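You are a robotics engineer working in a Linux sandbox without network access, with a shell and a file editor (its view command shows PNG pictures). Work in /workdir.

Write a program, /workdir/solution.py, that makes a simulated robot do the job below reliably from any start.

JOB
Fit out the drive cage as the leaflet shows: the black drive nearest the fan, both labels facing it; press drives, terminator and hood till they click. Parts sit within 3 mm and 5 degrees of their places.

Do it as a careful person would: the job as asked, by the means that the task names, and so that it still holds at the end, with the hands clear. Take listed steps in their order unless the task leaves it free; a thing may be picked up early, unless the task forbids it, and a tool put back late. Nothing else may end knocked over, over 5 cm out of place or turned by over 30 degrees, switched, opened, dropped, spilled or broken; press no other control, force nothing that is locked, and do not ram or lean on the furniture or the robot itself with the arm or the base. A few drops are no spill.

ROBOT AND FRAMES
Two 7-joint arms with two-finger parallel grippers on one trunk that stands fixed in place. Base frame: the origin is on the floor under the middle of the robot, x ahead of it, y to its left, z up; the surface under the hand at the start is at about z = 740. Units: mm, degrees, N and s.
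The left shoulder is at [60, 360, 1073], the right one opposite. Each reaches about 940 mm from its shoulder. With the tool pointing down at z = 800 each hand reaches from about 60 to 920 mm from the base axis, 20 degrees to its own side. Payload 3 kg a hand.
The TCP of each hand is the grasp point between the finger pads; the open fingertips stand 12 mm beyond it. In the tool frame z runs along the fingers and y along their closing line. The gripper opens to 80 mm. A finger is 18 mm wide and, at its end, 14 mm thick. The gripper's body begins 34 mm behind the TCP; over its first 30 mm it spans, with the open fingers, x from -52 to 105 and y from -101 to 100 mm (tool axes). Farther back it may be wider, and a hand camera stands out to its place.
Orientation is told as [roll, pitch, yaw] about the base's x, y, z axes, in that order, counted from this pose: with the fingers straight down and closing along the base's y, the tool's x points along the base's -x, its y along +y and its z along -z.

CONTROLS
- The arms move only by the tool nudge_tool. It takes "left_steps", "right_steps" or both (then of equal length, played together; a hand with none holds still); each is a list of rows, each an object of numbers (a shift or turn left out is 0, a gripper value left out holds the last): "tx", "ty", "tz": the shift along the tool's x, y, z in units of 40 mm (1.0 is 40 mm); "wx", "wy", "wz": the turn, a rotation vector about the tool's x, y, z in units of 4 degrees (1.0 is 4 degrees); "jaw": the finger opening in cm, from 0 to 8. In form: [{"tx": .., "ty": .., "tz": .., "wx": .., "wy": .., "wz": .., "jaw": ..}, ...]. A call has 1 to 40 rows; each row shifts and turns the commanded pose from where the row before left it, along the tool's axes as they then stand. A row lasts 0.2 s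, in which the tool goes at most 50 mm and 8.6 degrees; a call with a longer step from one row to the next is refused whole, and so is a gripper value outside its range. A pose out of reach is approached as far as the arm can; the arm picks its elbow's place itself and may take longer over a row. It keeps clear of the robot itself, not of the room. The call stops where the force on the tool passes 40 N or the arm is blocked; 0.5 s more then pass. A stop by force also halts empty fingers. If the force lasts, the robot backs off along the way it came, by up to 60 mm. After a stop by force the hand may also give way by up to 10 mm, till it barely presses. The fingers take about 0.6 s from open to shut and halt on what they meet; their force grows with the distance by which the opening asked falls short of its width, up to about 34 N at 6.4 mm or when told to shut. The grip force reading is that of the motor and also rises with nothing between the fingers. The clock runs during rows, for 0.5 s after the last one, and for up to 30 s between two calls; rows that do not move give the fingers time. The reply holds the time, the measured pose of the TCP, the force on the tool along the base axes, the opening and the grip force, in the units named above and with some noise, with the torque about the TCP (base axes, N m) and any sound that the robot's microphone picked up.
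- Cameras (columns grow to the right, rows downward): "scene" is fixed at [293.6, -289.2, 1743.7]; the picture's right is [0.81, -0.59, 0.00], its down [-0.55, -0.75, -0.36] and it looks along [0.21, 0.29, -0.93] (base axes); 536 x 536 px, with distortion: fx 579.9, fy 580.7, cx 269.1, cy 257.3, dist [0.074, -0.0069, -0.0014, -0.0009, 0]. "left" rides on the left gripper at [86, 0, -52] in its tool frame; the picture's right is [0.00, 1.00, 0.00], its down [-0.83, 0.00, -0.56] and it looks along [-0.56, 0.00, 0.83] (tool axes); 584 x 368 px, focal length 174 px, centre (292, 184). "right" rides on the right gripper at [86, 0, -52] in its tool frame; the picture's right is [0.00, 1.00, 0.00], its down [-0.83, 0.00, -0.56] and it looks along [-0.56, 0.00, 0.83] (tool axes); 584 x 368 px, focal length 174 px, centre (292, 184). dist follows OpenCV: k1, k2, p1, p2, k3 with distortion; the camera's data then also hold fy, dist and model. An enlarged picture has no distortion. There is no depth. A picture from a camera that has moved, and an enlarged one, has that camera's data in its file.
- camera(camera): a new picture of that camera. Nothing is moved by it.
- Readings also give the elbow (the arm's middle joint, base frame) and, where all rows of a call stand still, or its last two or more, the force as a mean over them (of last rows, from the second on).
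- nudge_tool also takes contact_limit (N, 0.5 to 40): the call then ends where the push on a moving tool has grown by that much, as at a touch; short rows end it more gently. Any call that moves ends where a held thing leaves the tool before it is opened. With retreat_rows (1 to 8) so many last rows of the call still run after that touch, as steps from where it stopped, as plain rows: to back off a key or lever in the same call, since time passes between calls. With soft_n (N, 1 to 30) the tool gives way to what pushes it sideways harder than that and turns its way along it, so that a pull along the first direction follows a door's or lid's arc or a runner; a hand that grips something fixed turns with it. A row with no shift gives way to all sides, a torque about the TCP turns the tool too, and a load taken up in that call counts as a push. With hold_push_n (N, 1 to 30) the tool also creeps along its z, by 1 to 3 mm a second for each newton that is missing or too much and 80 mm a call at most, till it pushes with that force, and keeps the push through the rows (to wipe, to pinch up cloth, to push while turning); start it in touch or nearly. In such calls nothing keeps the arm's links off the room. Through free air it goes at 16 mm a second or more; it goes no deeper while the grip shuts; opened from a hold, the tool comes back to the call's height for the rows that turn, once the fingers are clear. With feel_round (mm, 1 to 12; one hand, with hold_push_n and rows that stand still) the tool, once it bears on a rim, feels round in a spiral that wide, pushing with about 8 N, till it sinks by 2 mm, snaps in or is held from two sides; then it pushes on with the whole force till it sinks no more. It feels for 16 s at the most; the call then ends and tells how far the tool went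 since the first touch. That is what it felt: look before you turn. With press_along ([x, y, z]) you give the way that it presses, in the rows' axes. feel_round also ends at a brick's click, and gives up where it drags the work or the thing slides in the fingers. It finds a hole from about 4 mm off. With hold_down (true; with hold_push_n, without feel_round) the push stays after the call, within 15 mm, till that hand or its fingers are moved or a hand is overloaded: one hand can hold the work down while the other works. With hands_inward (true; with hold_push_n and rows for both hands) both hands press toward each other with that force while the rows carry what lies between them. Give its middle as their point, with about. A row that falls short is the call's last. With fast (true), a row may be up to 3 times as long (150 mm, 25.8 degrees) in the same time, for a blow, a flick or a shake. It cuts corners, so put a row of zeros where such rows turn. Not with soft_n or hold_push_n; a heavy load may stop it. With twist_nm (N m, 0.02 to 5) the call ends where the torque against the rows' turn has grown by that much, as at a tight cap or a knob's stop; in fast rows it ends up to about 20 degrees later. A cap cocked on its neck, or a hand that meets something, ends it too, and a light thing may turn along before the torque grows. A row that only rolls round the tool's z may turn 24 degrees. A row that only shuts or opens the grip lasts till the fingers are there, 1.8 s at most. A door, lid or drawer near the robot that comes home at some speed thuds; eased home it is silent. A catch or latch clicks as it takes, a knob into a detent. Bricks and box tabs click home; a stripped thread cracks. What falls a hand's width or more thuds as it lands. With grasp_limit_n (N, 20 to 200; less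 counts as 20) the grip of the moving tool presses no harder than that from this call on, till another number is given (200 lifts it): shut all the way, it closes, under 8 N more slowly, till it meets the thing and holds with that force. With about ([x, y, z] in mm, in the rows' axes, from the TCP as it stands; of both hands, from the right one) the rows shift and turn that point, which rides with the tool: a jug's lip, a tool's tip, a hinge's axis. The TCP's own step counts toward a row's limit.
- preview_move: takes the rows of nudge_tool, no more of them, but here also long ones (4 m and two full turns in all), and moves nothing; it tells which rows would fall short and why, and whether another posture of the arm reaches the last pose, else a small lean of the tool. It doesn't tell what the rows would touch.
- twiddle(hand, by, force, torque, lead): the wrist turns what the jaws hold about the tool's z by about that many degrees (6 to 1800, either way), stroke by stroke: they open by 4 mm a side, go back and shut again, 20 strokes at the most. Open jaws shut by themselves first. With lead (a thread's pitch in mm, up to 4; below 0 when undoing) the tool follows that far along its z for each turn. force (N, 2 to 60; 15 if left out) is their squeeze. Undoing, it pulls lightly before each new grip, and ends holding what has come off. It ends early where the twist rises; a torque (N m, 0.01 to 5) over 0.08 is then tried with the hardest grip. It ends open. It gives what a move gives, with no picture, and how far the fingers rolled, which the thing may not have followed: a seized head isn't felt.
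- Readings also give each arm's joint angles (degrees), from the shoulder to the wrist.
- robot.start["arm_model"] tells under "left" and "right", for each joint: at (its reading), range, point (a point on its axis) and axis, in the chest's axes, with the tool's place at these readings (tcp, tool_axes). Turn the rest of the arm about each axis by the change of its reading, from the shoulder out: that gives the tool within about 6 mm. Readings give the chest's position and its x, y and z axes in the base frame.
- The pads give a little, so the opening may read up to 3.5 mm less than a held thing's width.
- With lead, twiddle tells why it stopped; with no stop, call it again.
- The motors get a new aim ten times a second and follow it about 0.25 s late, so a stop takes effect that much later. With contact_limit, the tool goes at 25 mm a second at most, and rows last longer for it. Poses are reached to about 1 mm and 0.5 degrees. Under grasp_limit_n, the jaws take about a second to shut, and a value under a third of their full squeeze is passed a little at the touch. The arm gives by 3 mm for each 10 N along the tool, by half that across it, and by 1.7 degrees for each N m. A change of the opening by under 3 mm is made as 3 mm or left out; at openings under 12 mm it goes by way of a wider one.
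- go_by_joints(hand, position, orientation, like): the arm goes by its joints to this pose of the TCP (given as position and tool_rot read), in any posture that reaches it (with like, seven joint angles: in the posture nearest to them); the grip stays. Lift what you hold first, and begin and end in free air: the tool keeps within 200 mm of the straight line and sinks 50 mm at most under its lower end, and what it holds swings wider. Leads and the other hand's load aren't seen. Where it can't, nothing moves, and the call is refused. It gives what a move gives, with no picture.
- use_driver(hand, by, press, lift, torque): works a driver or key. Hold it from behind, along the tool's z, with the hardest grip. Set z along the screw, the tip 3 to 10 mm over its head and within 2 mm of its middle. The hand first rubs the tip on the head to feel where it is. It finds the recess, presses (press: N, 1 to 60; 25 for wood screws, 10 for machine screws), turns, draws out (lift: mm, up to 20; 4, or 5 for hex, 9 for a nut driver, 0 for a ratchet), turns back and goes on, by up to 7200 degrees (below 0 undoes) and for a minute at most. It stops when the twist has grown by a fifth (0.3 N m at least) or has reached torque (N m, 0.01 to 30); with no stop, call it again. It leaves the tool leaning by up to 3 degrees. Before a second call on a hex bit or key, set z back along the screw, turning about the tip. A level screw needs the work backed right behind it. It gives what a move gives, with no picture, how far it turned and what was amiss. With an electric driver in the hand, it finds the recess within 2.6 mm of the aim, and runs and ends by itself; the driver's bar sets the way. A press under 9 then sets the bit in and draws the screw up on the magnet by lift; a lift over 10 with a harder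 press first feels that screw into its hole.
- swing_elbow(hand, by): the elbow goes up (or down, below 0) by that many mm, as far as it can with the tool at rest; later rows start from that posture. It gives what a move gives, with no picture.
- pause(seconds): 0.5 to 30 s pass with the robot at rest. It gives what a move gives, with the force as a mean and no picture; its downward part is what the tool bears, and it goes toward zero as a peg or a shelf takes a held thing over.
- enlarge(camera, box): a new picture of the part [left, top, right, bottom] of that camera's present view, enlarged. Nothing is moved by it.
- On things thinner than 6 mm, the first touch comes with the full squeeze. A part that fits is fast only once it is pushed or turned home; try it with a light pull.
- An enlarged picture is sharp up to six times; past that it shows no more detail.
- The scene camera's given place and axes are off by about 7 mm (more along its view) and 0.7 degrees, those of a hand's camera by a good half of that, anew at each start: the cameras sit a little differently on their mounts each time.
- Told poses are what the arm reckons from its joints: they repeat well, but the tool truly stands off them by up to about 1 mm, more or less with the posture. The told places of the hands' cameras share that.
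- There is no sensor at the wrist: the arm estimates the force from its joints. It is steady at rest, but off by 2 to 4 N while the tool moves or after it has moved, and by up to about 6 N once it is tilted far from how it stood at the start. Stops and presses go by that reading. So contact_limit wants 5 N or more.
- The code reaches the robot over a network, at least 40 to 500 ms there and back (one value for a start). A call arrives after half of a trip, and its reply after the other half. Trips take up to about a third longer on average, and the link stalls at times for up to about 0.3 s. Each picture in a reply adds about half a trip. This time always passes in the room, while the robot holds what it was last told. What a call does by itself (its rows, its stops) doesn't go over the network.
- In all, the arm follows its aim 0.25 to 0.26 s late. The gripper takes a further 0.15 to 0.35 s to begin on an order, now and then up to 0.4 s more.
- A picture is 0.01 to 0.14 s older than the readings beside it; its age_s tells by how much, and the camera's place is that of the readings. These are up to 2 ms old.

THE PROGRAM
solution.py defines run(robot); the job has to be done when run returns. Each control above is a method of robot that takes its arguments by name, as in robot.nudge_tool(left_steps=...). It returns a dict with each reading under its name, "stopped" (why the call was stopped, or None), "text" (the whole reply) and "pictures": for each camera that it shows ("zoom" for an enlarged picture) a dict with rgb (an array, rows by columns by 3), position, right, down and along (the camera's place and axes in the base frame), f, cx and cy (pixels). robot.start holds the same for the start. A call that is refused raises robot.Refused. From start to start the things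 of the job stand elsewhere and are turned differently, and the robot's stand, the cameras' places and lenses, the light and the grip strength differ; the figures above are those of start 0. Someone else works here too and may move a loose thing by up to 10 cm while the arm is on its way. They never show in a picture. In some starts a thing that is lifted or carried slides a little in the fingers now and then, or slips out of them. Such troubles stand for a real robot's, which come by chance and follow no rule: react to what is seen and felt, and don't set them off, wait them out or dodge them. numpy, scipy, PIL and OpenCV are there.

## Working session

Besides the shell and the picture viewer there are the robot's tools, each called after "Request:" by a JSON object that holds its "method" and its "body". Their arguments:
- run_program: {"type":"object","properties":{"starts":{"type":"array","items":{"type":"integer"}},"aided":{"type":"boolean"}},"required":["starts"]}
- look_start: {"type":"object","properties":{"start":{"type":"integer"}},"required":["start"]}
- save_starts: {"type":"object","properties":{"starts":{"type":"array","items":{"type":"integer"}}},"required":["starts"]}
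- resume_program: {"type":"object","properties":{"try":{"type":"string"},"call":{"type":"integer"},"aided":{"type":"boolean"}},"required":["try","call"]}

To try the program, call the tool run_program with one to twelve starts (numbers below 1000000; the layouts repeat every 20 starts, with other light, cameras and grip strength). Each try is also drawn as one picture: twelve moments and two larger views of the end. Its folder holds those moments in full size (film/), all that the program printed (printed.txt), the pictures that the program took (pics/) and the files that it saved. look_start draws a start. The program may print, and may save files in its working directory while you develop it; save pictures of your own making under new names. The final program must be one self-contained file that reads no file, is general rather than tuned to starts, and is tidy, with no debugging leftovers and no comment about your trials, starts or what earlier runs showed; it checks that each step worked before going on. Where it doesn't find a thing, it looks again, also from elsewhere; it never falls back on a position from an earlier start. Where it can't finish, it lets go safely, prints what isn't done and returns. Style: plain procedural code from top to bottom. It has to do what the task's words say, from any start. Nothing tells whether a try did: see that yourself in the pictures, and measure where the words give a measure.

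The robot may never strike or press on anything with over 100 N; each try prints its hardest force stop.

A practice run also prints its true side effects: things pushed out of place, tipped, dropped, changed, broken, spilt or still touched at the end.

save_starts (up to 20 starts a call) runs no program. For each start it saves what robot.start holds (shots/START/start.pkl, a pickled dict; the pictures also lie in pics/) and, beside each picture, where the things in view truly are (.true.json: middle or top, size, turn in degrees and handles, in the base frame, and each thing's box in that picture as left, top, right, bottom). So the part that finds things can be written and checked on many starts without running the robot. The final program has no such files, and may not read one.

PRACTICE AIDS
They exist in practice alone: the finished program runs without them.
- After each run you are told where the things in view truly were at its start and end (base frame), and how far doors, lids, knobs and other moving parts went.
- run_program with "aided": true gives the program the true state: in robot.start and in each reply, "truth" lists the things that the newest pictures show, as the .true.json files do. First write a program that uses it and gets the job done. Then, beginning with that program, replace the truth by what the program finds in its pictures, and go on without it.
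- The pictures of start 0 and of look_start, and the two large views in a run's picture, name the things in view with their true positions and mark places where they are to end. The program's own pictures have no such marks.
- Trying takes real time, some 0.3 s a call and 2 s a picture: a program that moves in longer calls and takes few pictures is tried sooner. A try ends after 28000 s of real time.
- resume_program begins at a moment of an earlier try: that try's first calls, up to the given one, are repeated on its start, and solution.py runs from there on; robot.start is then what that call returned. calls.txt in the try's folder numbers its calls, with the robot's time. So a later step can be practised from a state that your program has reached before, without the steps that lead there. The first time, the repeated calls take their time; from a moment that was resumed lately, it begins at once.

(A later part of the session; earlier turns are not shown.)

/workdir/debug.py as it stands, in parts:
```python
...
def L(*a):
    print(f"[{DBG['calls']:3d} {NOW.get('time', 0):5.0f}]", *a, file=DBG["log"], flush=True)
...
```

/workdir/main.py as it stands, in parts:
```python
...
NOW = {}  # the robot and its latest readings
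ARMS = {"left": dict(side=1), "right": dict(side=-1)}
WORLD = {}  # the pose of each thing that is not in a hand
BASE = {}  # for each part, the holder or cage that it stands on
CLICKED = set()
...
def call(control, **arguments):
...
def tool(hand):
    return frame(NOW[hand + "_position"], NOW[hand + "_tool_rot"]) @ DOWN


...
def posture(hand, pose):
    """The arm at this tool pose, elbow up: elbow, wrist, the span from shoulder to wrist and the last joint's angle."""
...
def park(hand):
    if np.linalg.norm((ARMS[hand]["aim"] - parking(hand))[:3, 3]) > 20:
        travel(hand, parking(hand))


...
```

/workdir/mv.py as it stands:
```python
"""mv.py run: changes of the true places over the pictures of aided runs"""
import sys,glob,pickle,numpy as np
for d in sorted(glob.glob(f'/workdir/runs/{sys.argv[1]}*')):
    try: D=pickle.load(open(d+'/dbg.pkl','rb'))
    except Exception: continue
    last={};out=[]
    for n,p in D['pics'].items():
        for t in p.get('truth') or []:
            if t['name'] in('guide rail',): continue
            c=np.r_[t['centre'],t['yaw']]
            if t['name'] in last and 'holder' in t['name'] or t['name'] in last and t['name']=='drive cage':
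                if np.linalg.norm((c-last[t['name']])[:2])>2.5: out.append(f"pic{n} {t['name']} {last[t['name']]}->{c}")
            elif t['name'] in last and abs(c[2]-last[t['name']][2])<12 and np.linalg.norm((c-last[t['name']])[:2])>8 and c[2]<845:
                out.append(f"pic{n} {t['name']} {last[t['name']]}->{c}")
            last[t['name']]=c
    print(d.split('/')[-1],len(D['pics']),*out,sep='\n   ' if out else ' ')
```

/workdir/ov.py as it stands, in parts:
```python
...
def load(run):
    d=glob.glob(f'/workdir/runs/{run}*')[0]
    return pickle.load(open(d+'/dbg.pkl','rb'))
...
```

Request:
{"method": "run_program", "body": {"starts": [21,22,23,24,26,27,28,29,31,32,33,39], "aided": true}}

```text
start 21: the program ran to its end; ended at 693 s after 344 calls; force stops 0; side effects: none; picture: runs/016_start21/film.png
truly, at the start (base frame, mm): drive cage middle [674.0, -81.0, 812.0], turned -91.0 degrees; guide rail middle [714.0, 266.0, 823.0], turned 83.0 degrees; guide rail middle [708.0, 215.0, 823.0], turned 83.0 degrees; guide rail middle [701.0, 163.0, 823.0], turned -97.0 degrees; guide rail middle [695.0, 112.0, 823.0], turned -97.0 degrees; fan cassette middle [623.0, 251.0, 801.0], turned -97.0 degrees; dust filter middle [611.0, 148.0, 801.0], turned -97.0 degrees; silver disk drive middle [742.0, -290.0, 828.0], turned -79.0 degrees; black disk drive middle [683.0, -302.0, 828.0], turned -79.0 degrees; terminator middle [640.0, -415.0, 771.0], turned -79.0 degrees; cage hood middle [557.0, -288.0, 775.0], turned -79.0 degrees; rail holder middle [667.0, 194.0, 762.0], turned -97.0 degrees; drive holder middle [665.0, -336.0, 765.0], turned -79.0 degrees
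truly, at the end (base frame, mm): drive cage middle [674.0, -81.0, 812.0], turned -91.0 degrees; guide rail middle [682.0, -5.0, 833.0], turned 89.0 degrees; guide rail middle [733.0, -6.0, 833.0], turned 89.0 degrees; guide rail middle [681.0, -108.0, 833.0], turned -91.0 degrees; guide rail middle [731.0, -109.0, 833.0], turned -91.0 degrees; fan cassette middle [640.0, -56.0, 836.0], turned -91.0 degrees; dust filter middle [620.0, -55.0, 836.0], turned -91.0 degrees; silver disk drive middle [732.0, -57.0, 830.0], turned -91.0 degrees; black disk drive middle [682.0, -56.0, 830.0], turned -91.0 degrees; terminator middle [618.0, -163.0, 775.0], turned -91.0 degrees; cage hood middle [707.0, -57.0, 904.0], turned -91.0 degrees
The cage is fitted out.
real s 706 pics 78 clicks 4

start 22: the program ran to its end; ended at 615 s after 336 calls; force stops 0; side effects: none; picture: runs/016_start22/film.png
truly, at the start (base frame, mm): drive cage middle [693.0, -99.0, 812.0], turned -84.0 degrees; guide rail middle [708.0, 218.0, 823.0], turned 90.0 degrees; guide rail middle [708.0, 166.0, 823.0], turned 90.0 degrees; guide rail middle [708.0, 114.0, 823.0], turned -90.0 degrees; guide rail middle [708.0, 62.0, 823.0], turned -90.0 degrees; fan cassette middle [620.0, 192.0, 801.0], turned -90.0 degrees; dust filter middle [620.0, 88.0, 801.0], turned -90.0 degrees; silver disk drive middle [740.0, -354.0, 828.0], turned -97.0 degrees; black disk drive middle [681.0, -347.0, 828.0], turned -97.0 degrees; terminator middle [605.0, -440.0, 771.0], turned -97.0 degrees; cage hood middle [536.0, -334.0, 777.0], turned 72.0 degrees; rail holder middle [670.0, 140.0, 762.0], turned -90.0 degrees; drive holder middle [653.0, -374.0, 765.0], turned -97.0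 degrees
truly, at the end (base frame, mm): drive cage middle [693.0, -99.0, 812.0], turned -84.0 degrees; guide rail middle [692.0, -23.0, 833.0], turned 96.0 degrees; guide rail middle [743.0, -17.0, 833.0], turned 96.0 degrees; guide rail middle [703.0, -124.0, 833.0], turned -84.0 degrees; guide rail middle [753.0, -120.0, 833.0], turned -84.0 degrees; fan cassette middle [655.0, -77.0, 836.0], turned -84.0 degrees; dust filter middle [636.0, -80.0, 836.0], turned -84.0 degrees; silver disk drive middle [748.0, -68.0, 830.0], turned -84.0 degrees; black disk drive middle [698.0, -73.0, 830.0], turned -84.0 degrees; terminator middle [647.0, -187.0, 775.0], turned -84.0 degrees; cage hood middle [723.0, -71.0, 904.0], turned 96.0 degrees
The cage is fitted out.
real s 646 pics 78 clicks 4

start 23: the program ran to its end; ended at 737 s after 365 calls; force stops 0; side effects: none; picture: runs/016_start23/film.png
truly, at the start (base frame, mm): drive cage middle [727.0, 30.0, 812.0], turned 74.0 degrees; guide rail middle [708.0, 368.0, 823.0], turned 90.0 degrees; guide rail middle [708.0, 316.0, 823.0], turned 90.0 degrees; guide rail middle [708.0, 264.0, 823.0], turned -90.0 degrees; guide rail middle [708.0, 212.0, 823.0], turned -90.0 degrees; fan cassette middle [620.0, 342.0, 801.0], turned -90.0 degrees; dust filter middle [620.0, 238.0, 801.0], turned -90.0 degrees; silver disk drive middle [774.0, -200.0, 828.0], turned -85.0 degrees; black disk drive middle [714.0, -206.0, 828.0], turned -85.0 degrees; terminator middle [660.0, -313.0, 771.0], turned -85.0 degrees; cage hood middle [625.0, -214.0, 777.0], turned -85.0 degrees; drive holder middle [693.0, -238.0, 765.0], turned -85.0 degrees; rail holder middle [670.0, 290.0, 762.0], turned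 -90.0 degrees
truly, at the end (base frame, mm): drive cage middle [727.0, 30.0, 812.0], turned 74.0 degrees; guide rail middle [728.0, 57.0, 833.0], turned 74.0 degrees; guide rail middle [680.0, 71.0, 833.0], turned 74.0 degrees; guide rail middle [651.0, -29.0, 833.0], turned -106.0 degrees; guide rail middle [699.0, -42.0, 833.0], turned -106.0 degrees; fan cassette middle [754.0, -4.0, 836.0], turned 74.0 degrees; dust filter middle [773.0, -9.0, 836.0], turned 74.0 degrees; silver disk drive middle [665.0, 21.0, 830.0], turned 74.0 degrees; black disk drive middle [713.0, 7.0, 830.0], turned 74.0 degrees; terminator middle [620.0, 218.0, 784.0], turned 0.0 degrees; cage hood middle [624.0, -214.0, 777.0], turned -84.0 degrees
the terminator slipped out of the fingers; trying again
the left arm did not arrive (out of reach); trying again
the left arm did not arrive (out of reach); trying again
Giving up: the left arm did not arrive (out of reach).
Not done: terminator, hood.
real s 836 pics 85 clicks 2

start 24: the program ran to its end; ended at 673 s after 335 calls; force stops 0; side effects: none; picture: runs/016_start24/film.png
truly, at the start (base frame, mm): drive cage middle [573.0, -129.0, 812.0], turned -163.0 degrees; guide rail middle [592.0, 217.0, 823.0], turned 89.0 degrees; guide rail middle [591.0, 165.0, 823.0], turned 89.0 degrees; guide rail middle [590.0, 113.0, 823.0], turned -91.0 degrees; guide rail middle [589.0, 61.0, 823.0], turned -91.0 degrees; fan cassette middle [504.0, 193.0, 801.0], turned -91.0 degrees; dust filter middle [502.0, 89.0, 801.0], turned -91.0 degrees; silver disk drive middle [645.0, -357.0, 828.0], turned -95.0 degrees; black disk drive middle [585.0, -352.0, 828.0], turned -95.0 degrees; terminator middle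 [513.0, -449.0, 771.0], turned -95.0 degrees; cage hood middle [461.0, -342.0, 777.0], turned 13.0 degrees; drive holder middle [559.0, -380.0, 765.0], turned -95.0 degrees; rail holder middle [553.0, 140.0, 762.0], turned -91.0 degrees; drive cage leaflet middle [900.0, -74.0, 873.0], turned -109.0 degrees
truly, at the end (base frame, mm): drive cage middle [574.0, -129.0, 812.0], turned -163.0 degrees; guide rail middle [551.0, -144.0, 833.0], turned -163.0 degrees; guide rail middle [565.0, -191.0, 833.0], turned -163.0 degrees; guide rail middle [648.0, -114.0, 833.0], turned 17.0 degrees; guide rail middle [663.0, -161.0, 833.0], turned 17.0 degrees; fan cassette middle [587.0, -88.0, 836.0], turned -163.0 degrees; dust filter middle [581.0, -69.0, 836.0], turned -163.0 degrees; silver disk drive middle [614.0, -176.0, 830.0], turned -163.0 degrees; black disk drive middle [599.0, -129.0, 830.0], turned -163.0 degrees; terminator middle [478.0, -102.0, 775.0], turned -163.0 degrees; cage hood middle [607.0, -152.0, 904.0], turned 17.0 degrees
The cage is fitted out.
real s 682 pics 78 clicks 4

start 26: the program ran to its end; ended at 683 s after 378 calls; force stops 0; side effects: none; picture: runs/016_start26/film.png
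truly, at the start (base frame, mm): drive cage middle [605.0, -65.0, 812.0], turned -7.0 degrees; guide rail middle [594.0, 316.0, 823.0], turned 80.0 degrees; guide rail middle [585.0, 265.0, 823.0], turned 80.0 degrees; guide rail middle [575.0, 214.0, 823.0], turned -100.0 degrees; guide rail middle [566.0, 162.0, 823.0], turned -100.0 degrees; fan cassette middle [503.0, 306.0, 801.0], turned -100.0 degrees; dust filter middle [484.0, 204.0, 801.0], turned -100.0 degrees; silver disk drive middle [636.0, -258.0, 828.0], turned -90.0 degrees; black disk drive middle [576.0, -258.0, 828.0], turned -90.0 degrees; terminator middle [511.0, -360.0, 771.0], turned -90.0 degrees; cage hood middle [486.0, -257.0, 777.0], turned -90.0 degrees; drive holder middle [551.0, -288.0, 765.0], turned -90.0 degrees; rail holder middle [543.0, 246.0, 762.0], turned -100.0 degrees
truly, at the end (base frame, mm): drive cage middle [605.0, -65.0, 812.0], turned -7.0 degrees; guide rail middle [632.0, -62.0, 833.0], turned -7.0 degrees; guide rail middle [638.0, -11.0, 833.0], turned -7.0 degrees; guide rail middle [530.0, -48.0, 833.0], turned 173.0 degrees; guide rail middle [536.0, 2.0, 833.0], turned 173.0 degrees; fan cassette middle [575.0, -97.0, 836.0], turned -7.0 degrees; dust filter middle [573.0, -116.0, 836.0], turned -7.0 degrees; silver disk drive middle [587.0, -5.0, 830.0], turned -7.0 degrees; black disk drive middle [581.0, -55.0, 830.0], turned -7.0 degrees; terminator middle [680.0, -130.0, 775.0], turned -7.0 degrees; cage hood middle [584.0, -30.0, 904.0], turned -7.0 degrees
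the rail 2 slipped out of the fingers; trying again
the hood slipped out of the fingers; trying again
The cage is fitted out.
real s 720 pics 87 clicks 4

start 27: the program ran to its end; ended at 604 s after 342 calls; force stops 0; side effects: none; picture: runs/016_start27/film.png
truly, at the start (base frame, mm): drive cage middle [580.0, -42.0, 812.0], turned -99.0 degrees; guide rail middle [608.0, 318.0, 823.0], turned 90.0 degrees; guide rail middle [608.0, 266.0, 823.0], turned 90.0 degrees; guide rail middle [608.0, 214.0, 823.0], turned -90.0 degrees; guide rail middle [608.0, 162.0, 823.0], turned -90.0 degrees; fan cassette middle [481.0, 262.0, 801.0], turned 102.0 degrees; dust filter middle [520.0, 188.0, 801.0], turned -90.0 degrees; silver disk drive middle [664.0, -272.0, 828.0], turned -85.0 degrees; black disk drive middle [604.0, -277.0, 828.0], turned -85.0 degrees; terminator middle [549.0, -384.0, 771.0], turned -85.0 degrees; cage hood middle [458.0, -262.0, 775.0], turned 175.0 degrees; rail holder middle [570.0, 240.0, 762.0], turned -90.0 degrees; drive holder middle [582.0, -309.0, 765.0], turned -85.0 degrees
truly, at the end (base frame, mm): drive cage middle [580.0, -42.0, 812.0], turned -99.0 degrees; guide rail middle [599.0, 32.0, 833.0], turned 81.0 degrees; guide rail middle [648.0, 24.0, 833.0], turned 81.0 degrees; guide rail middle [583.0, -70.0, 833.0], turned -99.0 degrees; guide rail middle [633.0, -77.0, 833.0], turned -99.0 degrees; fan cassette middle [549.0, -12.0, 836.0], turned -99.0 degrees; dust filter middle [530.0, -8.0, 836.0], turned -99.0 degrees; silver disk drive middle [640.0, -26.0, 830.0], turned -99.0 degrees; black disk drive middle [591.0, -18.0, 830.0], turned -99.0 degrees; terminator middle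 [513.0, -116.0, 775.0], turned -99.0 degrees; cage hood middle [616.0, -22.0, 904.0], turned 81.0 degrees
The cage is fitted out.
real s 640 pics 80 clicks 4

start 28: the program ran to its end; ended at 646 s after 354 calls; force stops 0; side effects: none; picture: runs/016_start28/film.png
truly, at the start (base frame, mm): drive cage middle [652.0, -71.0, 812.0], turned -78.0 degrees; guide rail middle [651.0, 269.0, 823.0], turned 81.0 degrees; guide rail middle [643.0, 217.0, 823.0], turned 81.0 degrees; guide rail middle [635.0, 166.0, 823.0], turned -99.0 degrees; guide rail middle [627.0, 114.0, 823.0], turned -99.0 degrees; fan cassette middle [560.0, 257.0, 801.0], turned -99.0 degrees; dust filter middle [544.0, 154.0, 801.0], turned -99.0 degrees; silver disk drive middle [685.0, -308.0, 828.0], turned -90.0 degrees; black disk drive middle [625.0, -308.0, 828.0], turned -90.0 degrees; terminator middle [562.0, -411.0, 771.0], turned -90.0 degrees; cage hood middle [515.0, -303.0, 777.0], turned 111.0 degrees; drive holder middle [602.0, -338.0, 765.0], turned -90.0 degrees; rail holder middle [601.0, 198.0, 762.0], turned -99.0 degrees
truly, at the end (base frame, mm): drive cage middle [652.0, -71.0, 812.0], turned -78.0 degrees; guide rail middle [692.0, 15.0, 833.0], turned 102.0 degrees; guide rail middle [644.0, 5.0, 833.0], turned 102.0 degrees; guide rail middle [665.0, -96.0, 833.0], turned -78.0 degrees; guide rail middle [713.0, -86.0, 833.0], turned -78.0 degrees; fan cassette middle [612.0, -55.0, 836.0], turned -78.0 degrees; dust filter middle [593.0, -58.0, 836.0], turned -78.0 degrees; silver disk drive middle [703.0, -35.0, 830.0], turned -78.0 degrees; black disk drive middle [654.0, -46.0, 830.0], turned -78.0 degrees; terminator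 middle [615.0, -164.0, 775.0], turned -78.0 degrees; cage hood middle [678.0, -40.0, 904.0], turned 102.0 degrees
the black drive slipped out of the fingers; trying again
The cage is fitted out.
real s 724 pics 83 clicks 4

start 29: the program ran to its end; ended at 166 s after 92 calls; force stops 0; side effects: none; picture: runs/016_start29/film.png
truly, at the start (base frame, mm): drive cage middle [619.0, 10.0, 812.0], turned 158.0 degrees; guide rail middle [586.0, 368.0, 823.0], turned 95.0 degrees; guide rail middle [591.0, 316.0, 823.0], turned 95.0 degrees; guide rail middle [596.0, 264.0, 823.0], turned -85.0 degrees; guide rail middle [601.0, 212.0, 823.0], turned -85.0 degrees; fan cassette middle [501.0, 334.0, 801.0], turned -85.0 degrees; dust filter middle [511.0, 230.0, 801.0], turned -85.0 degrees; silver disk drive middle [650.0, -221.0, 828.0], turned -86.0 degrees; black disk drive middle [590.0, -226.0, 828.0], turned -86.0 degrees; terminator middle [534.0, -332.0, 771.0], turned -86.0 degrees; cage hood middle [500.0, -246.0, 777.0], turned 95.0 degrees; drive holder middle [568.0, -257.0, 765.0], turned -86.0 degrees; rail holder middle [556.0, 287.0, 762.0], turned -85.0 degrees
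truly, at the end (base frame, mm): drive cage middle [619.0, 10.0, 812.0], turned 158.0 degrees; guide rail middle [687.0, -24.0, 833.0], turned -22.0 degrees; guide rail middle [658.0, -56.0, 826.0], turned -26.0 degrees; guide rail middle [596.0, 264.0, 823.0], turned -85.0 degrees; guide rail middle [601.0, 212.0, 823.0], turned -85.0 degrees; fan cassette middle [501.0, 334.0, 801.0], turned -85.0 degrees; dust filter middle [511.0, 230.0, 801.0], turned -85.0 degrees; silver disk drive middle [650.0, -221.0, 828.0], turned -86.0 degrees; black disk drive middle [590.0, -226.0, 828.0], turned -86.0 degrees; terminator middle [534.0, -332.0, 771.0], turned -86.0 degrees; cage hood middle [500.0, -246.0, 777.0], turned 95.0 degrees
the rail 2 slipped out of the fingers; trying again
Giving up: the rail 2 was not found.
Not done: rail 2, rail 3, rail 4, silver drive, black drive, fan, filter, terminator, hood.
real s 178 pics 33 clicks 0

start 31: the program ran to its end; ended at 715 s after 342 calls; force stops 0; side effects: none; picture: runs/016_start31/film.png
truly, at the start (base frame, mm): drive cage middle [682.0, -85.0, 812.0], turned 8.0 degrees; guide rail middle [653.0, 220.0, 823.0], turned 86.0 degrees; guide rail middle [649.0, 168.0, 823.0], turned 86.0 degrees; guide rail middle [646.0, 116.0, 823.0], turned -94.0 degrees; guide rail middle [642.0, 64.0, 823.0], turned -94.0 degrees; fan cassette middle [563.0, 200.0, 801.0], turned -94.0 degrees; dust filter middle [556.0, 96.0, 801.0], turned -94.0 degrees; silver disk drive middle [685.0, -320.0, 828.0], turned -93.0 degrees; black disk drive middle [625.0, -317.0, 828.0], turned -93.0 degrees; terminator middle [556.0, -416.0, 771.0], turned -93.0 degrees; cage hood middle [535.0,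 -313.0, 777.0], turned -93.0 degrees; drive holder middle [599.0, -346.0, 765.0], turned -93.0 degrees; rail holder middle [609.0, 145.0, 762.0], turned -94.0 degrees
truly, at the end (base frame, mm): drive cage middle [682.0, -85.0, 812.0], turned 8.0 degrees; guide rail middle [700.0, -25.0, 833.0], turned 7.0 degrees; guide rail middle [598.0, -39.0, 833.0], turned -172.0 degrees; guide rail middle [605.0, -88.0, 833.0], turned -172.0 degrees; guide rail middle [707.0, -75.0, 833.0], turned 7.0 degrees; fan cassette middle [661.0, -124.0, 836.0], turned 8.0 degrees; dust filter middle [664.0, -143.0, 836.0], turned 7.0 degrees; silver disk drive middle [649.0, -32.0, 830.0], turned 8.0 degrees; black disk drive middle [656.0, -81.0, 830.0], turned 8.0 degrees; terminator middle [771.0, -129.0, 775.0], turned 7.0 degrees; cage hood middle [653.0, -57.0, 904.0], turned 8.0 degrees
The cage is fitted out.
real s 743 pics 77 clicks 4

start 32: the program ran to its end; ended at 735 s after 359 calls; force stops 0; side effects: none; picture: runs/016_start32/film.png
truly, at the start (base frame, mm): drive cage middle [712.0, -90.0, 812.0], turned 119.0 degrees; guide rail middle [718.0, 266.0, 823.0], turned 88.0 degrees; guide rail middle [716.0, 214.0, 823.0], turned 88.0 degrees; guide rail middle [714.0, 162.0, 823.0], turned -92.0 degrees; guide rail middle [712.0, 110.0, 823.0], turned -92.0 degrees; fan cassette middle [629.0, 243.0, 801.0], turned -92.0 degrees; dust filter middle [625.0, 139.0, 801.0], turned -92.0 degrees; silver disk drive middle [743.0, -316.0, 828.0], turned -87.0 degrees; black disk drive middle [683.0, -318.0, 828.0], turned -87.0 degrees; terminator middle [624.0, -423.0, 771.0], turned -87.0 degrees; cage hood middle [559.0,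 -319.0, 777.0], turned 161.0 degrees; rail holder middle [677.0, 189.0, 762.0], turned -92.0 degrees; drive holder middle [660.0, -350.0, 765.0], turned -87.0 degrees
truly, at the end (base frame, mm): drive cage middle [712.0, -90.0, 812.0], turned 119.0 degrees; guide rail middle [693.0, -71.0, 833.0], turned 119.0 degrees; guide rail middle [649.0, -95.0, 833.0], turned 119.0 degrees; guide rail middle [700.0, -185.0, 833.0], turned -61.0 degrees; guide rail middle [743.0, -161.0, 833.0], turned -61.0 degrees; fan cassette middle [755.0, -95.0, 836.0], turned 119.0 degrees; dust filter middle [772.0, -86.0, 836.0], turned 119.0 degrees; silver disk drive middle [674.0, -140.0, 830.0], turned 120.0 degrees; black disk drive middle [718.0, -116.0, 830.0], turned 119.0 degrees; terminator middle [719.0, 9.0, 775.0], turned 119.0 degrees; cage hood middle [696.0, -128.0, 904.0], turned -61.0 degrees
The cage is fitted out.
real s 804 pics 87 clicks 4

start 33: the program ran to its end; ended at 559 s after 288 calls; force stops 0; side effects: none; picture: runs/016_start33/film.png
truly, at the start (base frame, mm): drive cage middle [585.0, 55.0, 812.0], turned 94.0 degrees; guide rail middle [587.0, 417.0, 823.0], turned 78.0 degrees; guide rail middle [577.0, 366.0, 823.0], turned 78.0 degrees; guide rail middle [566.0, 315.0, 823.0], turned -102.0 degrees; guide rail middle [555.0, 264.0, 823.0], turned -102.0 degrees; fan cassette middle [496.0, 409.0, 801.0], turned -102.0 degrees; dust filter middle [474.0, 308.0, 801.0], turned -102.0 degrees; silver disk drive middle [653.0, -173.0, 828.0], turned -85.0 degrees; black disk drive middle [593.0, -179.0, 828.0], turned -85.0 degrees; terminator middle [539.0, -286.0, 771.0], turned -85.0 degrees; cage hood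 middle [446.0, -193.0, 777.0], turned -118.0 degrees; drive holder middle [572.0, -211.0, 765.0], turned -85.0 degrees; rail holder middle [534.0, 348.0, 762.0], turned -102.0 degrees
truly, at the end (base frame, mm): drive cage middle [585.0, 55.0, 812.0], turned 94.0 degrees; guide rail middle [583.0, -21.0, 833.0], turned -86.0 degrees; guide rail middle [534.0, -26.0, 833.0], turned -86.0 degrees; guide rail middle [576.0, 81.0, 833.0], turned 94.0 degrees; guide rail middle [526.0, 77.0, 833.0], turned 94.0 degrees; fan cassette middle [622.0, 32.0, 836.0], turned 94.0 degrees; dust filter middle [642.0, 34.0, 836.0], turned 94.0 degrees; silver disk drive middle [530.0, 26.0, 830.0], turned 94.0 degrees; black disk drive middle [580.0, 30.0, 830.0], turned 94.0 degrees; terminator middle [472.0, 296.0, 784.0], turned 168.0 degrees; cage hood middle [445.0, -192.0, 777.0], turned -118.0 degrees; drive holder middle [572.0, -211.0, 765.0], turned -85.0 degrees
the right arm did not arrive (stopped in row 24 (right hand): the arm was blocked (forearm on something outside); the commanded pose is now the measured one); trying again
the right arm did not arrive (stopped in row 3 (right hand): the arm was blocked; the commanded pose is now the measured one); trying again
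the right arm did not arrive (stopped in row 2 (right hand): the arm was blocked; the commanded pose is now the measured one); trying again
Giving up: the right arm did not arrive (stopped in row 5 (right hand): the arm was blocked; the commanded pose is now the measured one).
The hands could not be cleared: the right arm did not arrive (stopped in row 2 (right hand): the arm was blocked (forearm on something outside); the commanded pose is now the measured one).
Not done: terminator, hood.
real s 596 pics 71 clicks 2

start 39: the program ran to its end; ended at 666 s after 381 calls; force stops 0; side effects: none; picture: runs/016_start39/film.png
truly, at the start (base frame, mm): drive cage middle [698.0, -92.0, 812.0], turned 104.0 degrees; guide rail middle [693.0, 268.0, 823.0], turned 77.0 degrees; guide rail middle [682.0, 217.0, 823.0], turned 77.0 degrees; guide rail middle [670.0, 166.0, 823.0], turned -103.0 degrees; guide rail middle [659.0, 115.0, 823.0], turned -103.0 degrees; fan cassette middle [602.0, 262.0, 801.0], turned -103.0 degrees; dust filter middle [579.0, 160.0, 801.0], turned -103.0 degrees; silver disk drive middle [741.0, -322.0, 828.0], turned -94.0 degrees; black disk drive middle [681.0, -318.0, 828.0], turned -94.0 degrees; terminator middle [610.0, -415.0, 771.0], turned -94.0 degrees; cage hood middle [552.0, -322.0, 777.0], turned -173.0 degrees; drive holder middle [655.0, -346.0, 765.0], turned -94.0 degrees; rail holder middle [639.0, 200.0, 762.0], turned -103.0 degrees
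truly, at the end (base frame, mm): drive cage middle [698.0, -92.0, 812.0], turned 104.0 degrees; guide rail middle [636.0, -80.0, 833.0], turned 104.0 degrees; guide rail middle [684.0, -68.0, 833.0], turned 104.0 degrees; guide rail middle [661.0, -179.0, 833.0], turned -76.0 degrees; guide rail middle [709.0, -167.0, 833.0], turned -76.0 degrees; fan cassette middle [738.0, -108.0, 836.0], turned 104.0 degrees; dust filter middle [757.0, -103.0, 836.0], turned 104.0 degrees; silver disk drive middle [649.0, -130.0, 830.0], turned 104.0 degrees; black disk drive middle [697.0, -118.0, 830.0], turned 104.0 degrees; terminator middle [731.0, 2.0, 775.0], turned 104.0 degrees; cage hood middle [673.0, -124.0, 904.0], turned -76.0 degrees
The cage is fitted out.
real s 719 pics 86 clicks 4
```

```bash
cd /workdir; python3 lg.py 016 .5 | grep -v -E "^\[[0-9]+\] [a-z0-9 ]+: [LR] sink -?[01]\.[0-9] ?p* ?(\*snap)?p* ?(z\S+)? ok$" | sed 's/; the commanded pose is now the measured one//; s/cal\[[^]]*\]//g; s/<discover [a-z ]*@[0-9]\{1,2\}>//g' | cut -c1-330; python3 mv.py 016
```

```text
## 016_start21 [344   693] end real 706 clicks 4
    #11:take:hood=0.16 <seek hood@23>   
[268] terminator: R sink 4.3ppppp *snappppp z-0.81 ok
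## 016_start22 [336   615] end real 646 clicks 4
    #11:take:hood=0.29 <seek hood@23>   
[135] silver drive: R sink 3.5ppppp *snappppp z0.18 ok
[263] terminator: R sink 4.8ppppp *snappppp z-0.66 ok
## 016_start23 [365   737] end real 836 clicks 2
      
[109] rail 4: L sink 4.1 sink 0.1 ok
[261] terminator: R !!277[stopped in row 23 (right hand): the held thing left the tool {'hea] *thud !277[ the terminator slipped out of the fingers] <seek terminator@277>
[280] terminator: #155:part:terminator=0.41 L !296[ the left arm did not arrive (out of reach)] <put_back left@296> sink -1.1
[307] terminator: #168:part:terminator=0.46 L !322[ the left arm did not arrive (out of reach)] <put_back left@322> sink -0.9
[336] terminator: #179:part:terminator=0.44 #181:part:terminator=0.46 L !349[ the left arm did not arrive (out of reach)] <put_back left@349> sink -0.5
## 016_start24 [335   672] end real 682 clicks 4
    #11:take:hood=0.18 <seek hood@23>   
[93] rail 3: R #65:base:cage=0.46 sink 0.2 ok
[261] terminator: R sink 4.3ppp *snappppp z-0.47 ok
## 016_start26 [378   682] end real 720 clicks 4
      
[70] rail 2: L !!87[stopped in row 22 (left hand): the held thing left the tool ] !87[ the rail 2 slipped out of the fingers] <seek rail 2@87>
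[287] terminator: R sink 4.4pppp *snappppp z-0.84 ok
[325] hood: R !!339[stopped in row 7 (right hand): the held thing left the tool {'hear] *thud !339[ the hood slipped out of the fingers] <seek hood@339>
## 016_start27 [342   604] end real 640 clicks 4
    #11:take:hood=0.21 <seek hood@23>    #25:take:fan=0.17 <seek fan@47>
[265] terminator: R sink 4.4ppp *snappppp z-0.58 ok
## 016_start28 [354   646] end real 724 clicks 4
    #11:take:hood=0.14 <seek hood@23>   
[91] rail 3: L sink 4.5 sink 1.5 ok
[181] black drive: !!190[stopped in row 12 (right hand): the held thing left the tool ] !190[ the black drive slipped out of the fingers] <seek black drive@190>
[194] black drive: R sink 2.0pppp *snappppp z0.48 ok
[279] terminator: R sink 4.7pppp *snappppp z-0.18 ok
## 016_start29 [ 92   166] end real 178 clicks 0
      
[71] rail 2: L !!83[stopped in row 23 (left hand): the held thing left the tool {'hear] *thud !83[ the rail 2 slipped out of the fingers] <seek rail 2@83>
## 016_start31 [342   715] end real 743 clicks 4
      
[174] black drive: R sink 1.0ppppp *snappppp z-0.21 #108:seat:black drive=0.44 #111:seat:black drive=0.46 #112:seat:black drive=0.45 ok
[267] terminator: R sink 5.2ppp *snappppp z-0.21 ok
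## 016_start32 [359   735] end real 804 clicks 4
    #10:take:terminator=0.47 #11:take:hood=0.20 <seek hood@23>   
[113] rail 4: R #75:base:cage=0.47 sink -0.2 ok
[168] black drive: R sink 1.0ppppp *snappppp z-0.2 #109:seat:black drive=0.38 #110:seat:black drive=0.42 #112:seat:black drive=0.49 ok
[201] fan: L sink 1.1 R sink 3.4 ok
[254] filter: R sink 0.3 #156:base:cage=0.00 <discover cage@283> ok
[289] terminator: R sink 4.2pppppp *snappppp z-0.97 ok
[325] hood: R sink 3.3ppppp *snappppp z-0.5 ok
## 016_start33 [288   559] end real 596 clicks 2
    #11:take:hood=0.34 <seek hood@23>   
[252] terminator: R sink -0.3 !!284[stopped in row 24 (right hand): the arm was blocked (forearm on something outside); the commanded pose is now ] !284[ the right arm did not arrive (stopped in row 24 (right hand): the arm was blocked (forearm ]
[284] terminator: !!285[stopped in row 3 (right hand): the arm was blocked {'the right for] !285[ the right arm did not arrive (stopped in row 3 (right hand): the arm was blocked; the comma]
[285] terminator: !!286[stopped in row 2 (right hand): the arm was blocked {'the right for] !286[ the right arm did not arrive (stopped in row 2 (right hand): the arm was blocked; the comma]
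[286] terminator: !!287[stopped in row 5 (right hand): the arm was blocked {'the right for] !287[ the right arm did not arrive (stopped in row 5 (right hand): the arm was blocked; the comma] !!288[stopped in row 2 (right hand): the arm was blocked (forearm on something outside); the commanded pose is now t]
## 016_start39 [381   666] end real 719 clicks 4
    #11:take:hood=0.19 <seek hood@23>   
[212] fan: L sink 0.8 R sink 0.2 #137:base:cage=0.48 ok
[270] filter: R sink -0.1 #153:base:cage=0.00 <discover cage@297> ok
[303] terminator: R sink 4.5ppppp *snappppp z-0.94 ok
016_start21 78
016_start22 78
016_start23 85
016_start24 78
016_start26 87
016_start27 80
016_start28 83
016_start29 33
016_start31 77
016_start32 87
016_start33 71
016_start39 86
```

```bash
cd /workdir && grep -n -B12 -A6 "slipped" runs/016_start29/log.txt | cut -c1-200 | head -40; grep -n -A12 "slipped" runs/016_start23/log.txt | cut -c1-220 | tail -8;  sed -n '/^\[280/,/^\[297/p' runs/016_start23/log.txt | cut -c1-220 | tail -14; tail -32 runs/016_start33/log.txt | cut -c1-250 | head -22; sed -n 284,286p runs/016_start33/calls.txt | cut -c1-300; ls runs/016_start33/film
```

```text
56-[ 67   114]   sink -> -0.1
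57-[ 67   114]   insert -> [-0.24  0.44 -0.07  0.09  0.04 -0.04]
58-[ 71   119]   fit#37 base_stands cage pic27 f=653 share=0.64 d= [-0.17  0.45  0.43  0.08 -0.09 -0.26]
59-[ 71   119]   fit#38 seated rail pic27 f=653 share=0.69 d= [-0.23 -0.85  0.6   0.06  0.03  0.32]
60-[ 71   119]   fit#39 seated rail pic27 f=653 share=0.70 d= [-0.26 -1.8   1.32 -0.33  0.03  0.43]
61-[ 71   119]   seated -> True
62-[ 71   119] install =========== rail 2
63-[ 73   124]   fit#40 base_stands rail holder pic28 f=326 share=0.68 d= [-0.14 -0.07  0.04  0.01  0.02  0.04]
64-[ 74   124]   fit#41 part_stands rail pic29 f=576 share=0.67 d= [-0.06  0.58  0.01 -0.    0.01 -0.16]
65-[ 74   124]   fit#42 part_stands rail pic29 f=576 share=0.68 d= [-0.12 -0.55  1.11 -0.37  0.02 -0.25]
66-[ 82   138]   pick -> ('left', 'w', 3.2, 'F', [-0.1, -0.8, -1.6], array([ -2.  ,   0.06, 140.99,   0.  ,  -0.1 ,  90.  ]), 'sag', 0, [6, 8, -1, 130, 0, 42, 11])
67-[ 83   143]   nudge left 24  F [-0.1, 0.9, -1.5] w 0.0 z 1069.2 !!stopped in row 23 (left hand): the held thing left the tool; the commanded pose is now the measured one {'heard': 'thud'}
68:[ 83   143] TROUBLE in insert the rail 2 slipped out of the fingers
69:[ 83   143] TROUBLE in install the rail 2 slipped out of the fingers
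70-[ 83   143] seek rail 2
71-[ 85   146]   best_match -> ('rail', 13, array([549.08,  51.84, 747.09,   0.69,  -2.64,  68.63]), 0.22)
72-[ 87   151]   best_match -> ('rail', 13, array([665.78,  69.32, 748.03,   0.12,   2.54,  67.6 ]), 0.21)
73-[ 89   156]   best_match -> ('rail', 13, array([658.17, -53.07, 744.39,  -4.51,  -5.54, 161.14]), 0.17)
74-[ 91   160]   best_match -> ('rail', 13, array([660.98, -67.09, 758.99,  -2.54,   1.36, 156.23]), 0.19)
75-[ 91   160] TROUBLE in seek the rail 2 was not found
258-[280   554] install =========== terminator
259-[283   568]   fit#152 base_stands rail holder pic71 f=262 share=0.76 d= [-0.33 -1.02  0.42  0.02  0.    0.01]
260-[284   568]   fit#153 part_stands terminator pic72 f=868 share=0.68 d= [ 3.98 -0.19  0.02 -0.01 -0.04 -0.92]
261-[284   568]   fit#154 part_stands terminator pic72 f=868 share=0.78 d= [ 1.85 -1.13  1.11 -3.65  7.12 -0.19]
262-[287   577]   fit#155 part_stands terminator pic73 f=868 share=0.41 d= [ 2.48  0.66 -0.    0.01 -0.01  2.54]
263-[287   577]   fit#156 part_stands terminator pic73 f=868 share=0.84 d= [ 2.23  0.73 -1.35  2.88 -9.25 -0.54]
264-[295   592]   pick -> ('left', 'w', 47.7, 'F', [-2.1, -0.6, 0.5], array([ -0.27,   0.  ,  20.54,   0.  ,  -5.03, 180.  ]), 'sag', 95, [139, -60, -115, 102, -50, 75, -137])
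265-[296   597] TROUBLE in insert the left arm did not arrive (out of reach)
[349   704] put_back left
[351   707]   fit#183 measure terminator pic84 f=306 share=0.64 d= [ 0.93 -0.16  0.01 -0.04  0.08  0.39]
[351   707]   fit#184 measure terminator pic84 f=306 share=0.63 d= [ 0.99 -0.27  0.03  0.07  0.09  0.28]
[351   707]   fit#185 measure terminator pic84 f=306 share=0.64 d= [ 1.13 -0.21  0.1  -0.01  0.25  0.31]
[351   707]   fit#186 base_stands rail holder pic84 f=306 share=0.69 d= [ 0.26  0.06  0.14 -0.06  0.02 -0.03]
[356   719]   fit#187 measure terminator pic85 f=465 share=0.71 d= [ 0.52 -0.24  0.23  0.04 -0.6  -0.14]
[356   719]   fit#188 measure terminator pic85 f=465 share=0.71 d= [ 0.54 -0.23  0.24  0.04 -0.59 -0.14]
[356   719]   fit#189 measure terminator pic85 f=465 share=0.72 d= [ 0.53 -0.22  0.24  0.04 -0.71 -0.1 ]
[356   719]   fit#190 base_stands rail holder pic85 f=465 share=0.85 d= [ 0.33  0.23  0.98 -0.19  0.02  0.15]
[360   723]   align -> (array([-0.31, -0.47, 13.17,  0.14, -0.13,  0.  ]), 'sag', 203, [128, -83, -101, 110, -81, 81, -124])
[361   725]   nudge left 11 7 F [-2.4, -0.7, 1.6] w 47.7 z 794.1 TOUCH 
[361   725]   sink -> -0.5
[361   725]   insert -> [ 0.42  0.57 -0.52  0.04 -0.13  0.01]
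[365   737] end real 836 clicks 2
[259   505]   fit#146 part_stands terminator pic69 f=682 share=0.71 d= [-0.27  0.55 -0.   -0.02 -0.    0.24]
[259   505]   fit#147 part_stands terminator pic69 f=682 share=0.84 d= [-0.19  0.02 -1.13  2.21 -0.46  0.33]
[267   518]   pick -> ('right', 'w', 15.6, 'F', [0.6, 0.7, -2.1], array([ -0.  ,  -0.75,  20.94,   0.  ,  -4.98, -90.  ]), 'sag', 2, [29, 18, -19, 138, 12, 29, -185])
[269   524]   fit#148 measure terminator pic70 f=279 share=0.62 d= [ 1.52 -0.73  0.2   0.59  0.51 -0.03]
[269   524]   fit#149 measure terminator pic70 f=279 share=0.62 d= [ 1.54 -0.72  0.22  0.56  0.5  -0.02]
[269   524]   fit#150 measure terminator pic70 f=279 share=0.62 d= [ 1.6  -0.71  0.25  0.46  0.54  0.03]
[269   524]   fit#151 base_stands rail holder pic70 f=279 share=0.72 d= [-0.51 -0.64 -0.1  -0.02 -0.03  0.04]
[276   537]   fit#152 measure terminator pic71 f=350 share=0.67 d= [ 1.73 -0.52 -0.45 -0.02  0.47 -0.06]
[276   537]   fit#153 measure terminator pic71 f=350 share=0.67 d= [ 1.7  -0.53 -0.47 -0.01  0.48 -0.07]
[276   537]   fit#154 measure terminator pic71 f=350 share=0.67 d= [ 1.76 -0.52 -0.45 -0.02  0.5  -0.06]
[276   537]   fit#155 base_stands rail holder pic71 f=350 share=0.78 d= [ 0.08  0.3   0.11 -0.1  -0.03 -0.01]
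[279   540]   align -> (array([ 0.21, -0.85, 13.38, -0.12, -0.32, -0.07]), 'sag', 2, [65, 60, -12, 67, 16, 51, -28])
[280   542]   nudge right 11 7 F [0.1, -1.2, 1.8] w 15.6 z 794.7 TOUCH 
[280   542]   sink -> -0.3
[280   542]   insert -> [ 0.32  0.02 -0.32 -0.02 -0.32 -0.07]
[284   553]   nudge right 31  F [0.5, 0.3, 0.0] w 27.7 z 1074.9 !!stopped in row 24 (right hand): the arm was blocked (forearm on something outside); the commanded pose is now the measured one {'the right forearm leant on something, up to 83 N': '', 
[284   553] TROUBLE in pick the right arm did not arrive (stopped in row 24 (right hand): the arm was blocked (forearm on something outside); the commanded pose is now the measured one)
[284   553] TROUBLE in install the right arm did not arrive (stopped in row 24 (right hand): the arm was blocked (forearm on something outside); the commanded pose is now the measured one)
[284   553] install =========== terminator
[285   554]   nudge right 10  F [0.0, -0.1, 0.0] w 27.7 z 1080.8 !!stopped in row 3 (right hand): the arm was blocked; the commanded pose is now the measured one {'the right forearm leant on something, up to 19 N': '', 'hardest press of base, trunk o
[285   554] TROUBLE in pick the right arm did not arrive (stopped in row 3 (right hand): the arm was blocked; the commanded pose is now the measured one)
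[285   554] TROUBLE in install the right arm did not arrive (stopped in row 3 (right hand): the arm was blocked; the commanded pose is now the measured one)
284 553.0 s nudge_tool
285 554.2 s nudge_tool
286 556.1 s nudge_tool
00_0s.png
01_26s.png
02_52s.png
03_74s.png
04_98s.png
05_140s.png
06_175s.png
07_230s.png
08_296s.png
09_367s.png
10_462s.png
11_559s.png
```

View /workdir/runs/016_start33/film.png

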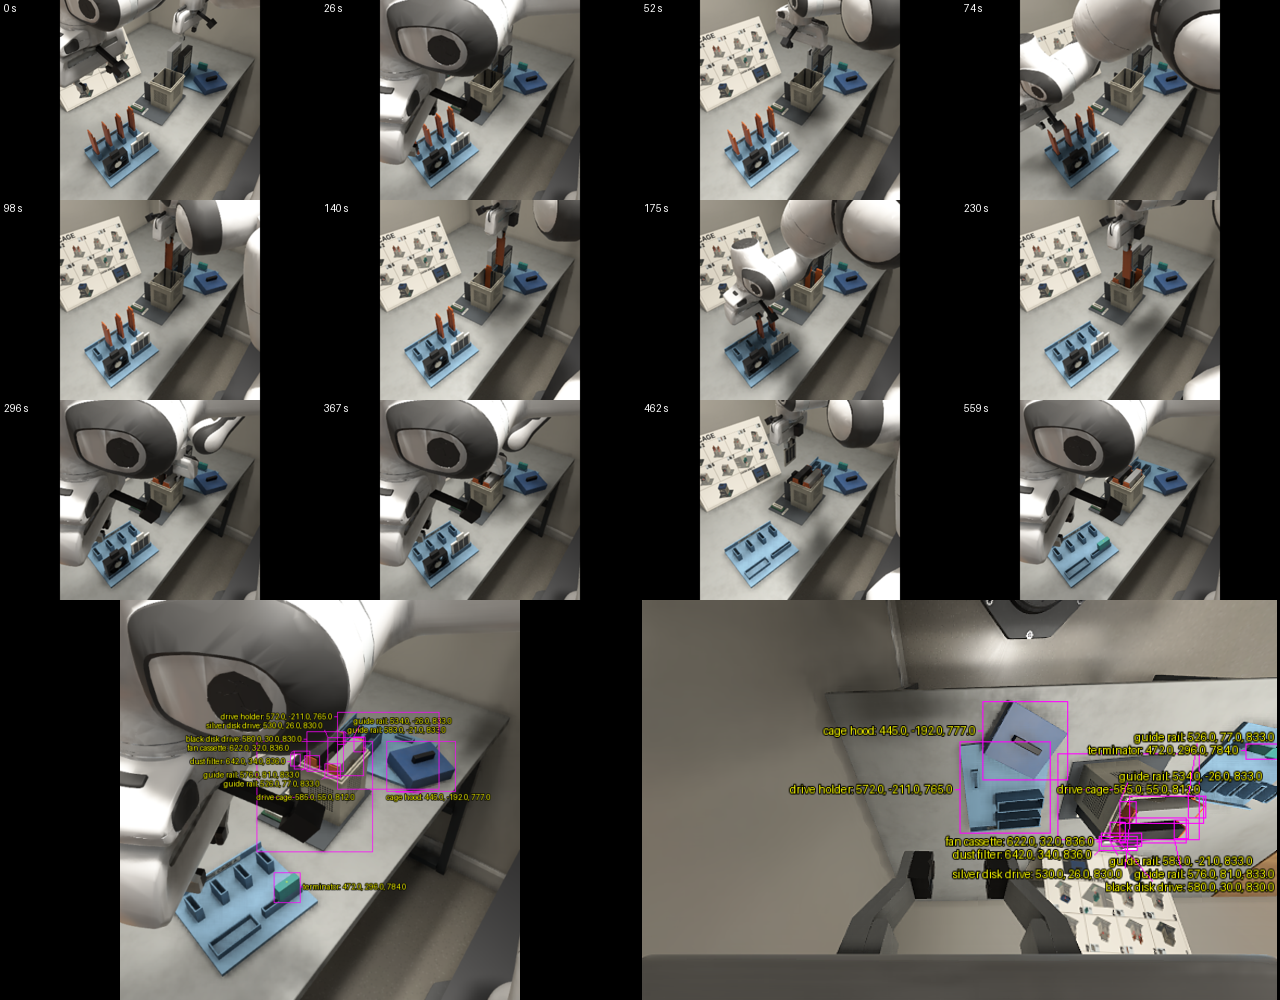

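```bash
cd /workdir && grep "^\[28[4-8]" runs/016_start33/log.txt | grep nudge | cut -c1-420; grep -h "sag" runs/016_start23/log.txt | sed 's/array(\[[^]]*\]),//' | cut -c1-150 | awk 'NR%1==0' | grep -E "pick|align" | tail -22; python3 - <<'E'
import pickle,numpy as np
np.set_printoptions(precision=1,suppress=True)
for n in (284,285,286,287):
    s=pickle.load(open(f'/workdir/runs/016_start33/state_{n}.pkl','rb'));print(n,s['ARMS']['right']['aim'][:3,3],s['ARMS']['right']['aim'][:3,0],s['ARMS']['left']['aim'][:3,3],s['ARMS']['right']['shoulder'])
E
```

```text
[284   553]   nudge right 31  F [0.5, 0.3, 0.0] w 27.7 z 1074.9 !!stopped in row 24 (right hand): the arm was blocked (forearm on something outside); the commanded pose is now the measured one {'the right forearm leant on something, up to 83 N': '', 'hardest press of base, trunk or arm so far': '77 N'}
[285   554]   nudge right 10  F [0.0, -0.1, 0.0] w 27.7 z 1080.8 !!stopped in row 3 (right hand): the arm was blocked; the commanded pose is now the measured one {'the right forearm leant on something, up to 19 N': '', 'hardest press of base, trunk or arm so far': '77 N'}
[286   556]   nudge right 10  F [0.6, -0.9, -0.1] w 27.7 z 1081.2 !!stopped in row 2 (right hand): the arm was blocked; the commanded pose is now the measured one {'the right forearm leant on something, up to 28 N': '', 'hardest press of base, trunk or arm so far': '77 N'}
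[287   558]   nudge right 9  F [1.3, 0.1, -0.2] w 27.7 z 1097.6 !!stopped in row 5 (right hand): the arm was blocked; the commanded pose is now the measured one {'the right forearm leant on something, up to 26 N': '', 'hardest press of base, trunk or arm so far': '77 N'}
[288   559]   nudge right 8  F [0.5, 0.7, -0.7] w 27.7 z 1098.5 !!stopped in row 2 (right hand): the arm was blocked (forearm on something outside); the commanded pose is now the measured one {'the right forearm leant on something, up to 17 N': '', 'hardest press of base, trunk or arm so far': '77 N'}
[ 76   134]   pick -> ('left', 'w', 3.2, 'F', [-0.6, 1.1, -0.5],  'sag', 0, [4, 26, -1, 103, 1, 51, 3])
[ 82   145]   align -> ( 'sag', 0, [18, 26, 8, 89, -4, 66, 11])
[ 98   175]   pick -> ('left', 'w', 3.2, 'F', [-2.0, 0.0, -2.6],  'sag', 0, [7, 27, 2, 102, -1, 52, 9])
[104   186]   align -> ( 'sag', 1, [25, 31, 11, 80, -6, 69, 21])
[118   215]   pick -> ('left', 'w', 3.2, 'F', [-1.6, -0.3, -1.4],  'sag', 0, [11, 26, 3, 104, -4, 45, 15])
[127   229]   align -> ( 'sag', 0, [26, 39, 10, 69, -8, 68, 20])
[132   247]   align -> ( 'sag', 1, [26, 39, 9, 69, -8, 68, 21])
[149   283]   pick -> ('right', 'w', 25.9, 'F', [2.1, -0.7, -4.9],  'sag', 2, [6, 40, 9, 79, -7, 62, 101])
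[157   298]   align -> ( 'sag', 14, [5, 37, 38, 75, -23, 75, -30])
[182   348]   pick -> ('right', 'w', 25.9, 'F', [0.2, 0.1, -4.8],  'sag', 0, [7, 29, 7, 97, -4, 54, 100])
[189   361]   align -> ( 'sag', 9, [12, 44, 31, 60, -22, 80, -35])
[219   426]   pick -> ('left', 'w', 29.8, 'F', [-1.1, -0.3, -0.9],  'sag', 6, [32, 24, -31, 117, 16, 53, -189])
[230   444]   align -> ( 'sag', 27, [56, 52, -46, 68, 36, 64, -3])
[250   482]   pick -> ('left', 'w', 29.4, 'F', [0.2, 1.6, -1.4],  'sag', 32, [60, 36, -53, 112, 35, 60, -11])
[256   497]   align -> ( 'sag', 3, [38, 49, -16, 61, 11, 62, -173])
[276   546]   pick -> ('right', 'w', 15.7, 'F', [0.8, 1.2, 0.8],  'sag', 4, [-13, 29, 15, 125, -25, 14, 17])
[295   592]   pick -> ('left', 'w', 47.7, 'F', [-2.1, -0.6, 0.5],  'sag', 95, [139, -60, -115, 102, -50, 75, -137])
[303   612]   align -> ( 'sag', 189, [133, -84, -100, 101, -73, 89, -128])
[321   646]   pick -> ('left', 'w', 47.4, 'F', [-0.4, -0.2, -1.7],  'sag', 185, [132, -81, -99, 101, -70, 90, -129])
[332   669]   align -> ( 'sag', 184, [133, -82, -102, 101, -72, 87, -129])
[348   700]   pick -> ('left', 'w', 47.7, 'F', [-2.5, 0.2, -2.0],  'sag', 194, [127, -79, -99, 111, -78, 81, -125])
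[360   723]   align -> ( 'sag', 203, [128, -83, -101, 110, -81, 81, -124])
284 [ 409.4 -230.1 1074.9] [-1.  -0.2 -0. ] [ 379.8  500.  1150. ] [  60. -360. 1073.]
285 [ 406.  -254.9 1080.8] [-1.  -0.1 -0. ] [ 379.8  500.  1150. ] [  60. -360. 1073.]
286 [ 405.6 -259.1 1081.2] [-1.  -0.1 -0. ] [ 379.8  500.  1150. ] [  60. -360. 1073.]Traceback (most recent call last):
  File "<stdin>", line 4, in <module>
FileNotFoundError: [Errno 2] No such file or directory: '/workdir/runs/016_start33/state_287.pkl'
```

View /workdir/runs/016_start33/film/11_559s.png

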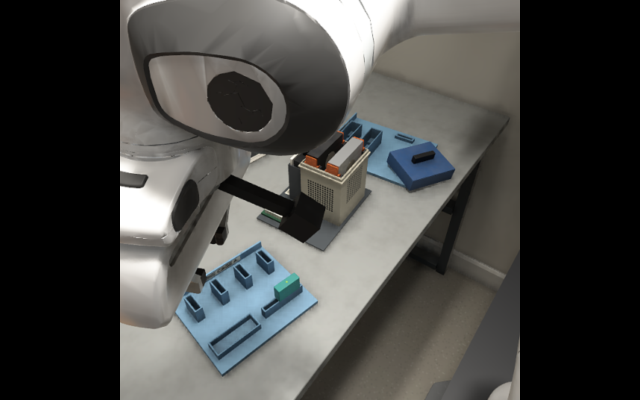

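```bash
cd /workdir && cat > RESUME <<'E'
s = pickle.load(open("/workdir/runs/016_start33/state_284.pkl", "rb"))
NOW.update(robot.start, robot=robot, clicks=s["clicks"])
for h in ARMS: ARMS[h].update(s["ARMS"][h], aim=tool(h))
WORLD.update(s["WORLD"]); BASE.update(s["BASE"]); CLICKED.update(s["CLICKED"])
h = "right"
def show(tag=""): L(tag, np.round(NOW[h + "_position"]), np.round(NOW[h + "_tool_rot"]), np.round(NOW[h + "_joint angles"]), "elbow", np.round(NOW[h + "_elbow"]), np.round(posture(h, tool(h))[0]))
show()
_follow = follow
def follow(hand, poses, jaw=None, **o):
    for i in range(0, len(poses), 3):
        r = _follow(hand, poses[i:i + 3], jaw, **o); show()
        if r: return r
try: park(h)
except Trouble as e: L(e)
import cv2
cv2.imwrite("scene.png", call("camera", camera="scene")["pictures"]["scene"]["rgb"][:, :, ::-1])
E
python3 -c "
import pickle;s=pickle.load(open('/workdir/shots/13/start.pkl','rb'));print(s['arm_model']['right']);print(s['arm_model']['left']['range']);print(s['pictures']['scene']['position'])"
```

```text
{'at': [34.32, -14.03, 6.29, 137.59, 1.82, 56.39, 39.37], 'range': [[-164.0, 164.0], [-99.0, 99.0], [-164.0, 164.0], [6.0, 174.0], [-164.0, 164.0], [-33.0, 179.0], [-209.0, 119.0]], 'point': [[60.0, -360.0, 0.0], [60.0, -360.0, 0.0], [-3.3, -403.2, 306.6], [57.3, -350.9, 326.5], [338.0, -116.8, 182.5], [338.0, -116.8, 182.5], [405.9, -61.0, 75.4]], 'axis': [[0.0, 0.0, 1.0], [-0.5638, 0.8259, 0.0], [-0.2002, -0.1367, 0.9702], [-0.6482, 0.761, -0.0266], [0.6433, 0.5287, -0.5538], [-0.635, 0.7725, -0.0001], [-0.0001, -0.0003, -1.0]], 'slides': [False, False, False, False, False, False, False], 'tcp': [405.9, -61.0, -24.6], 'tool_axes': [[-1.0, -0.0008, 0.0001], [-0.0008, 1.0, -0.0003], [-0.0001, -0.0003, -1.0]]}
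[[-164.0, 164.0], [-99.0, 99.0], [-164.0, 164.0], [6.0, 174.0], [-164.0, 164.0], [-33.0, 179.0], [-209.0, 119.0]]
[ 510.8  680.1 1570.6]
```

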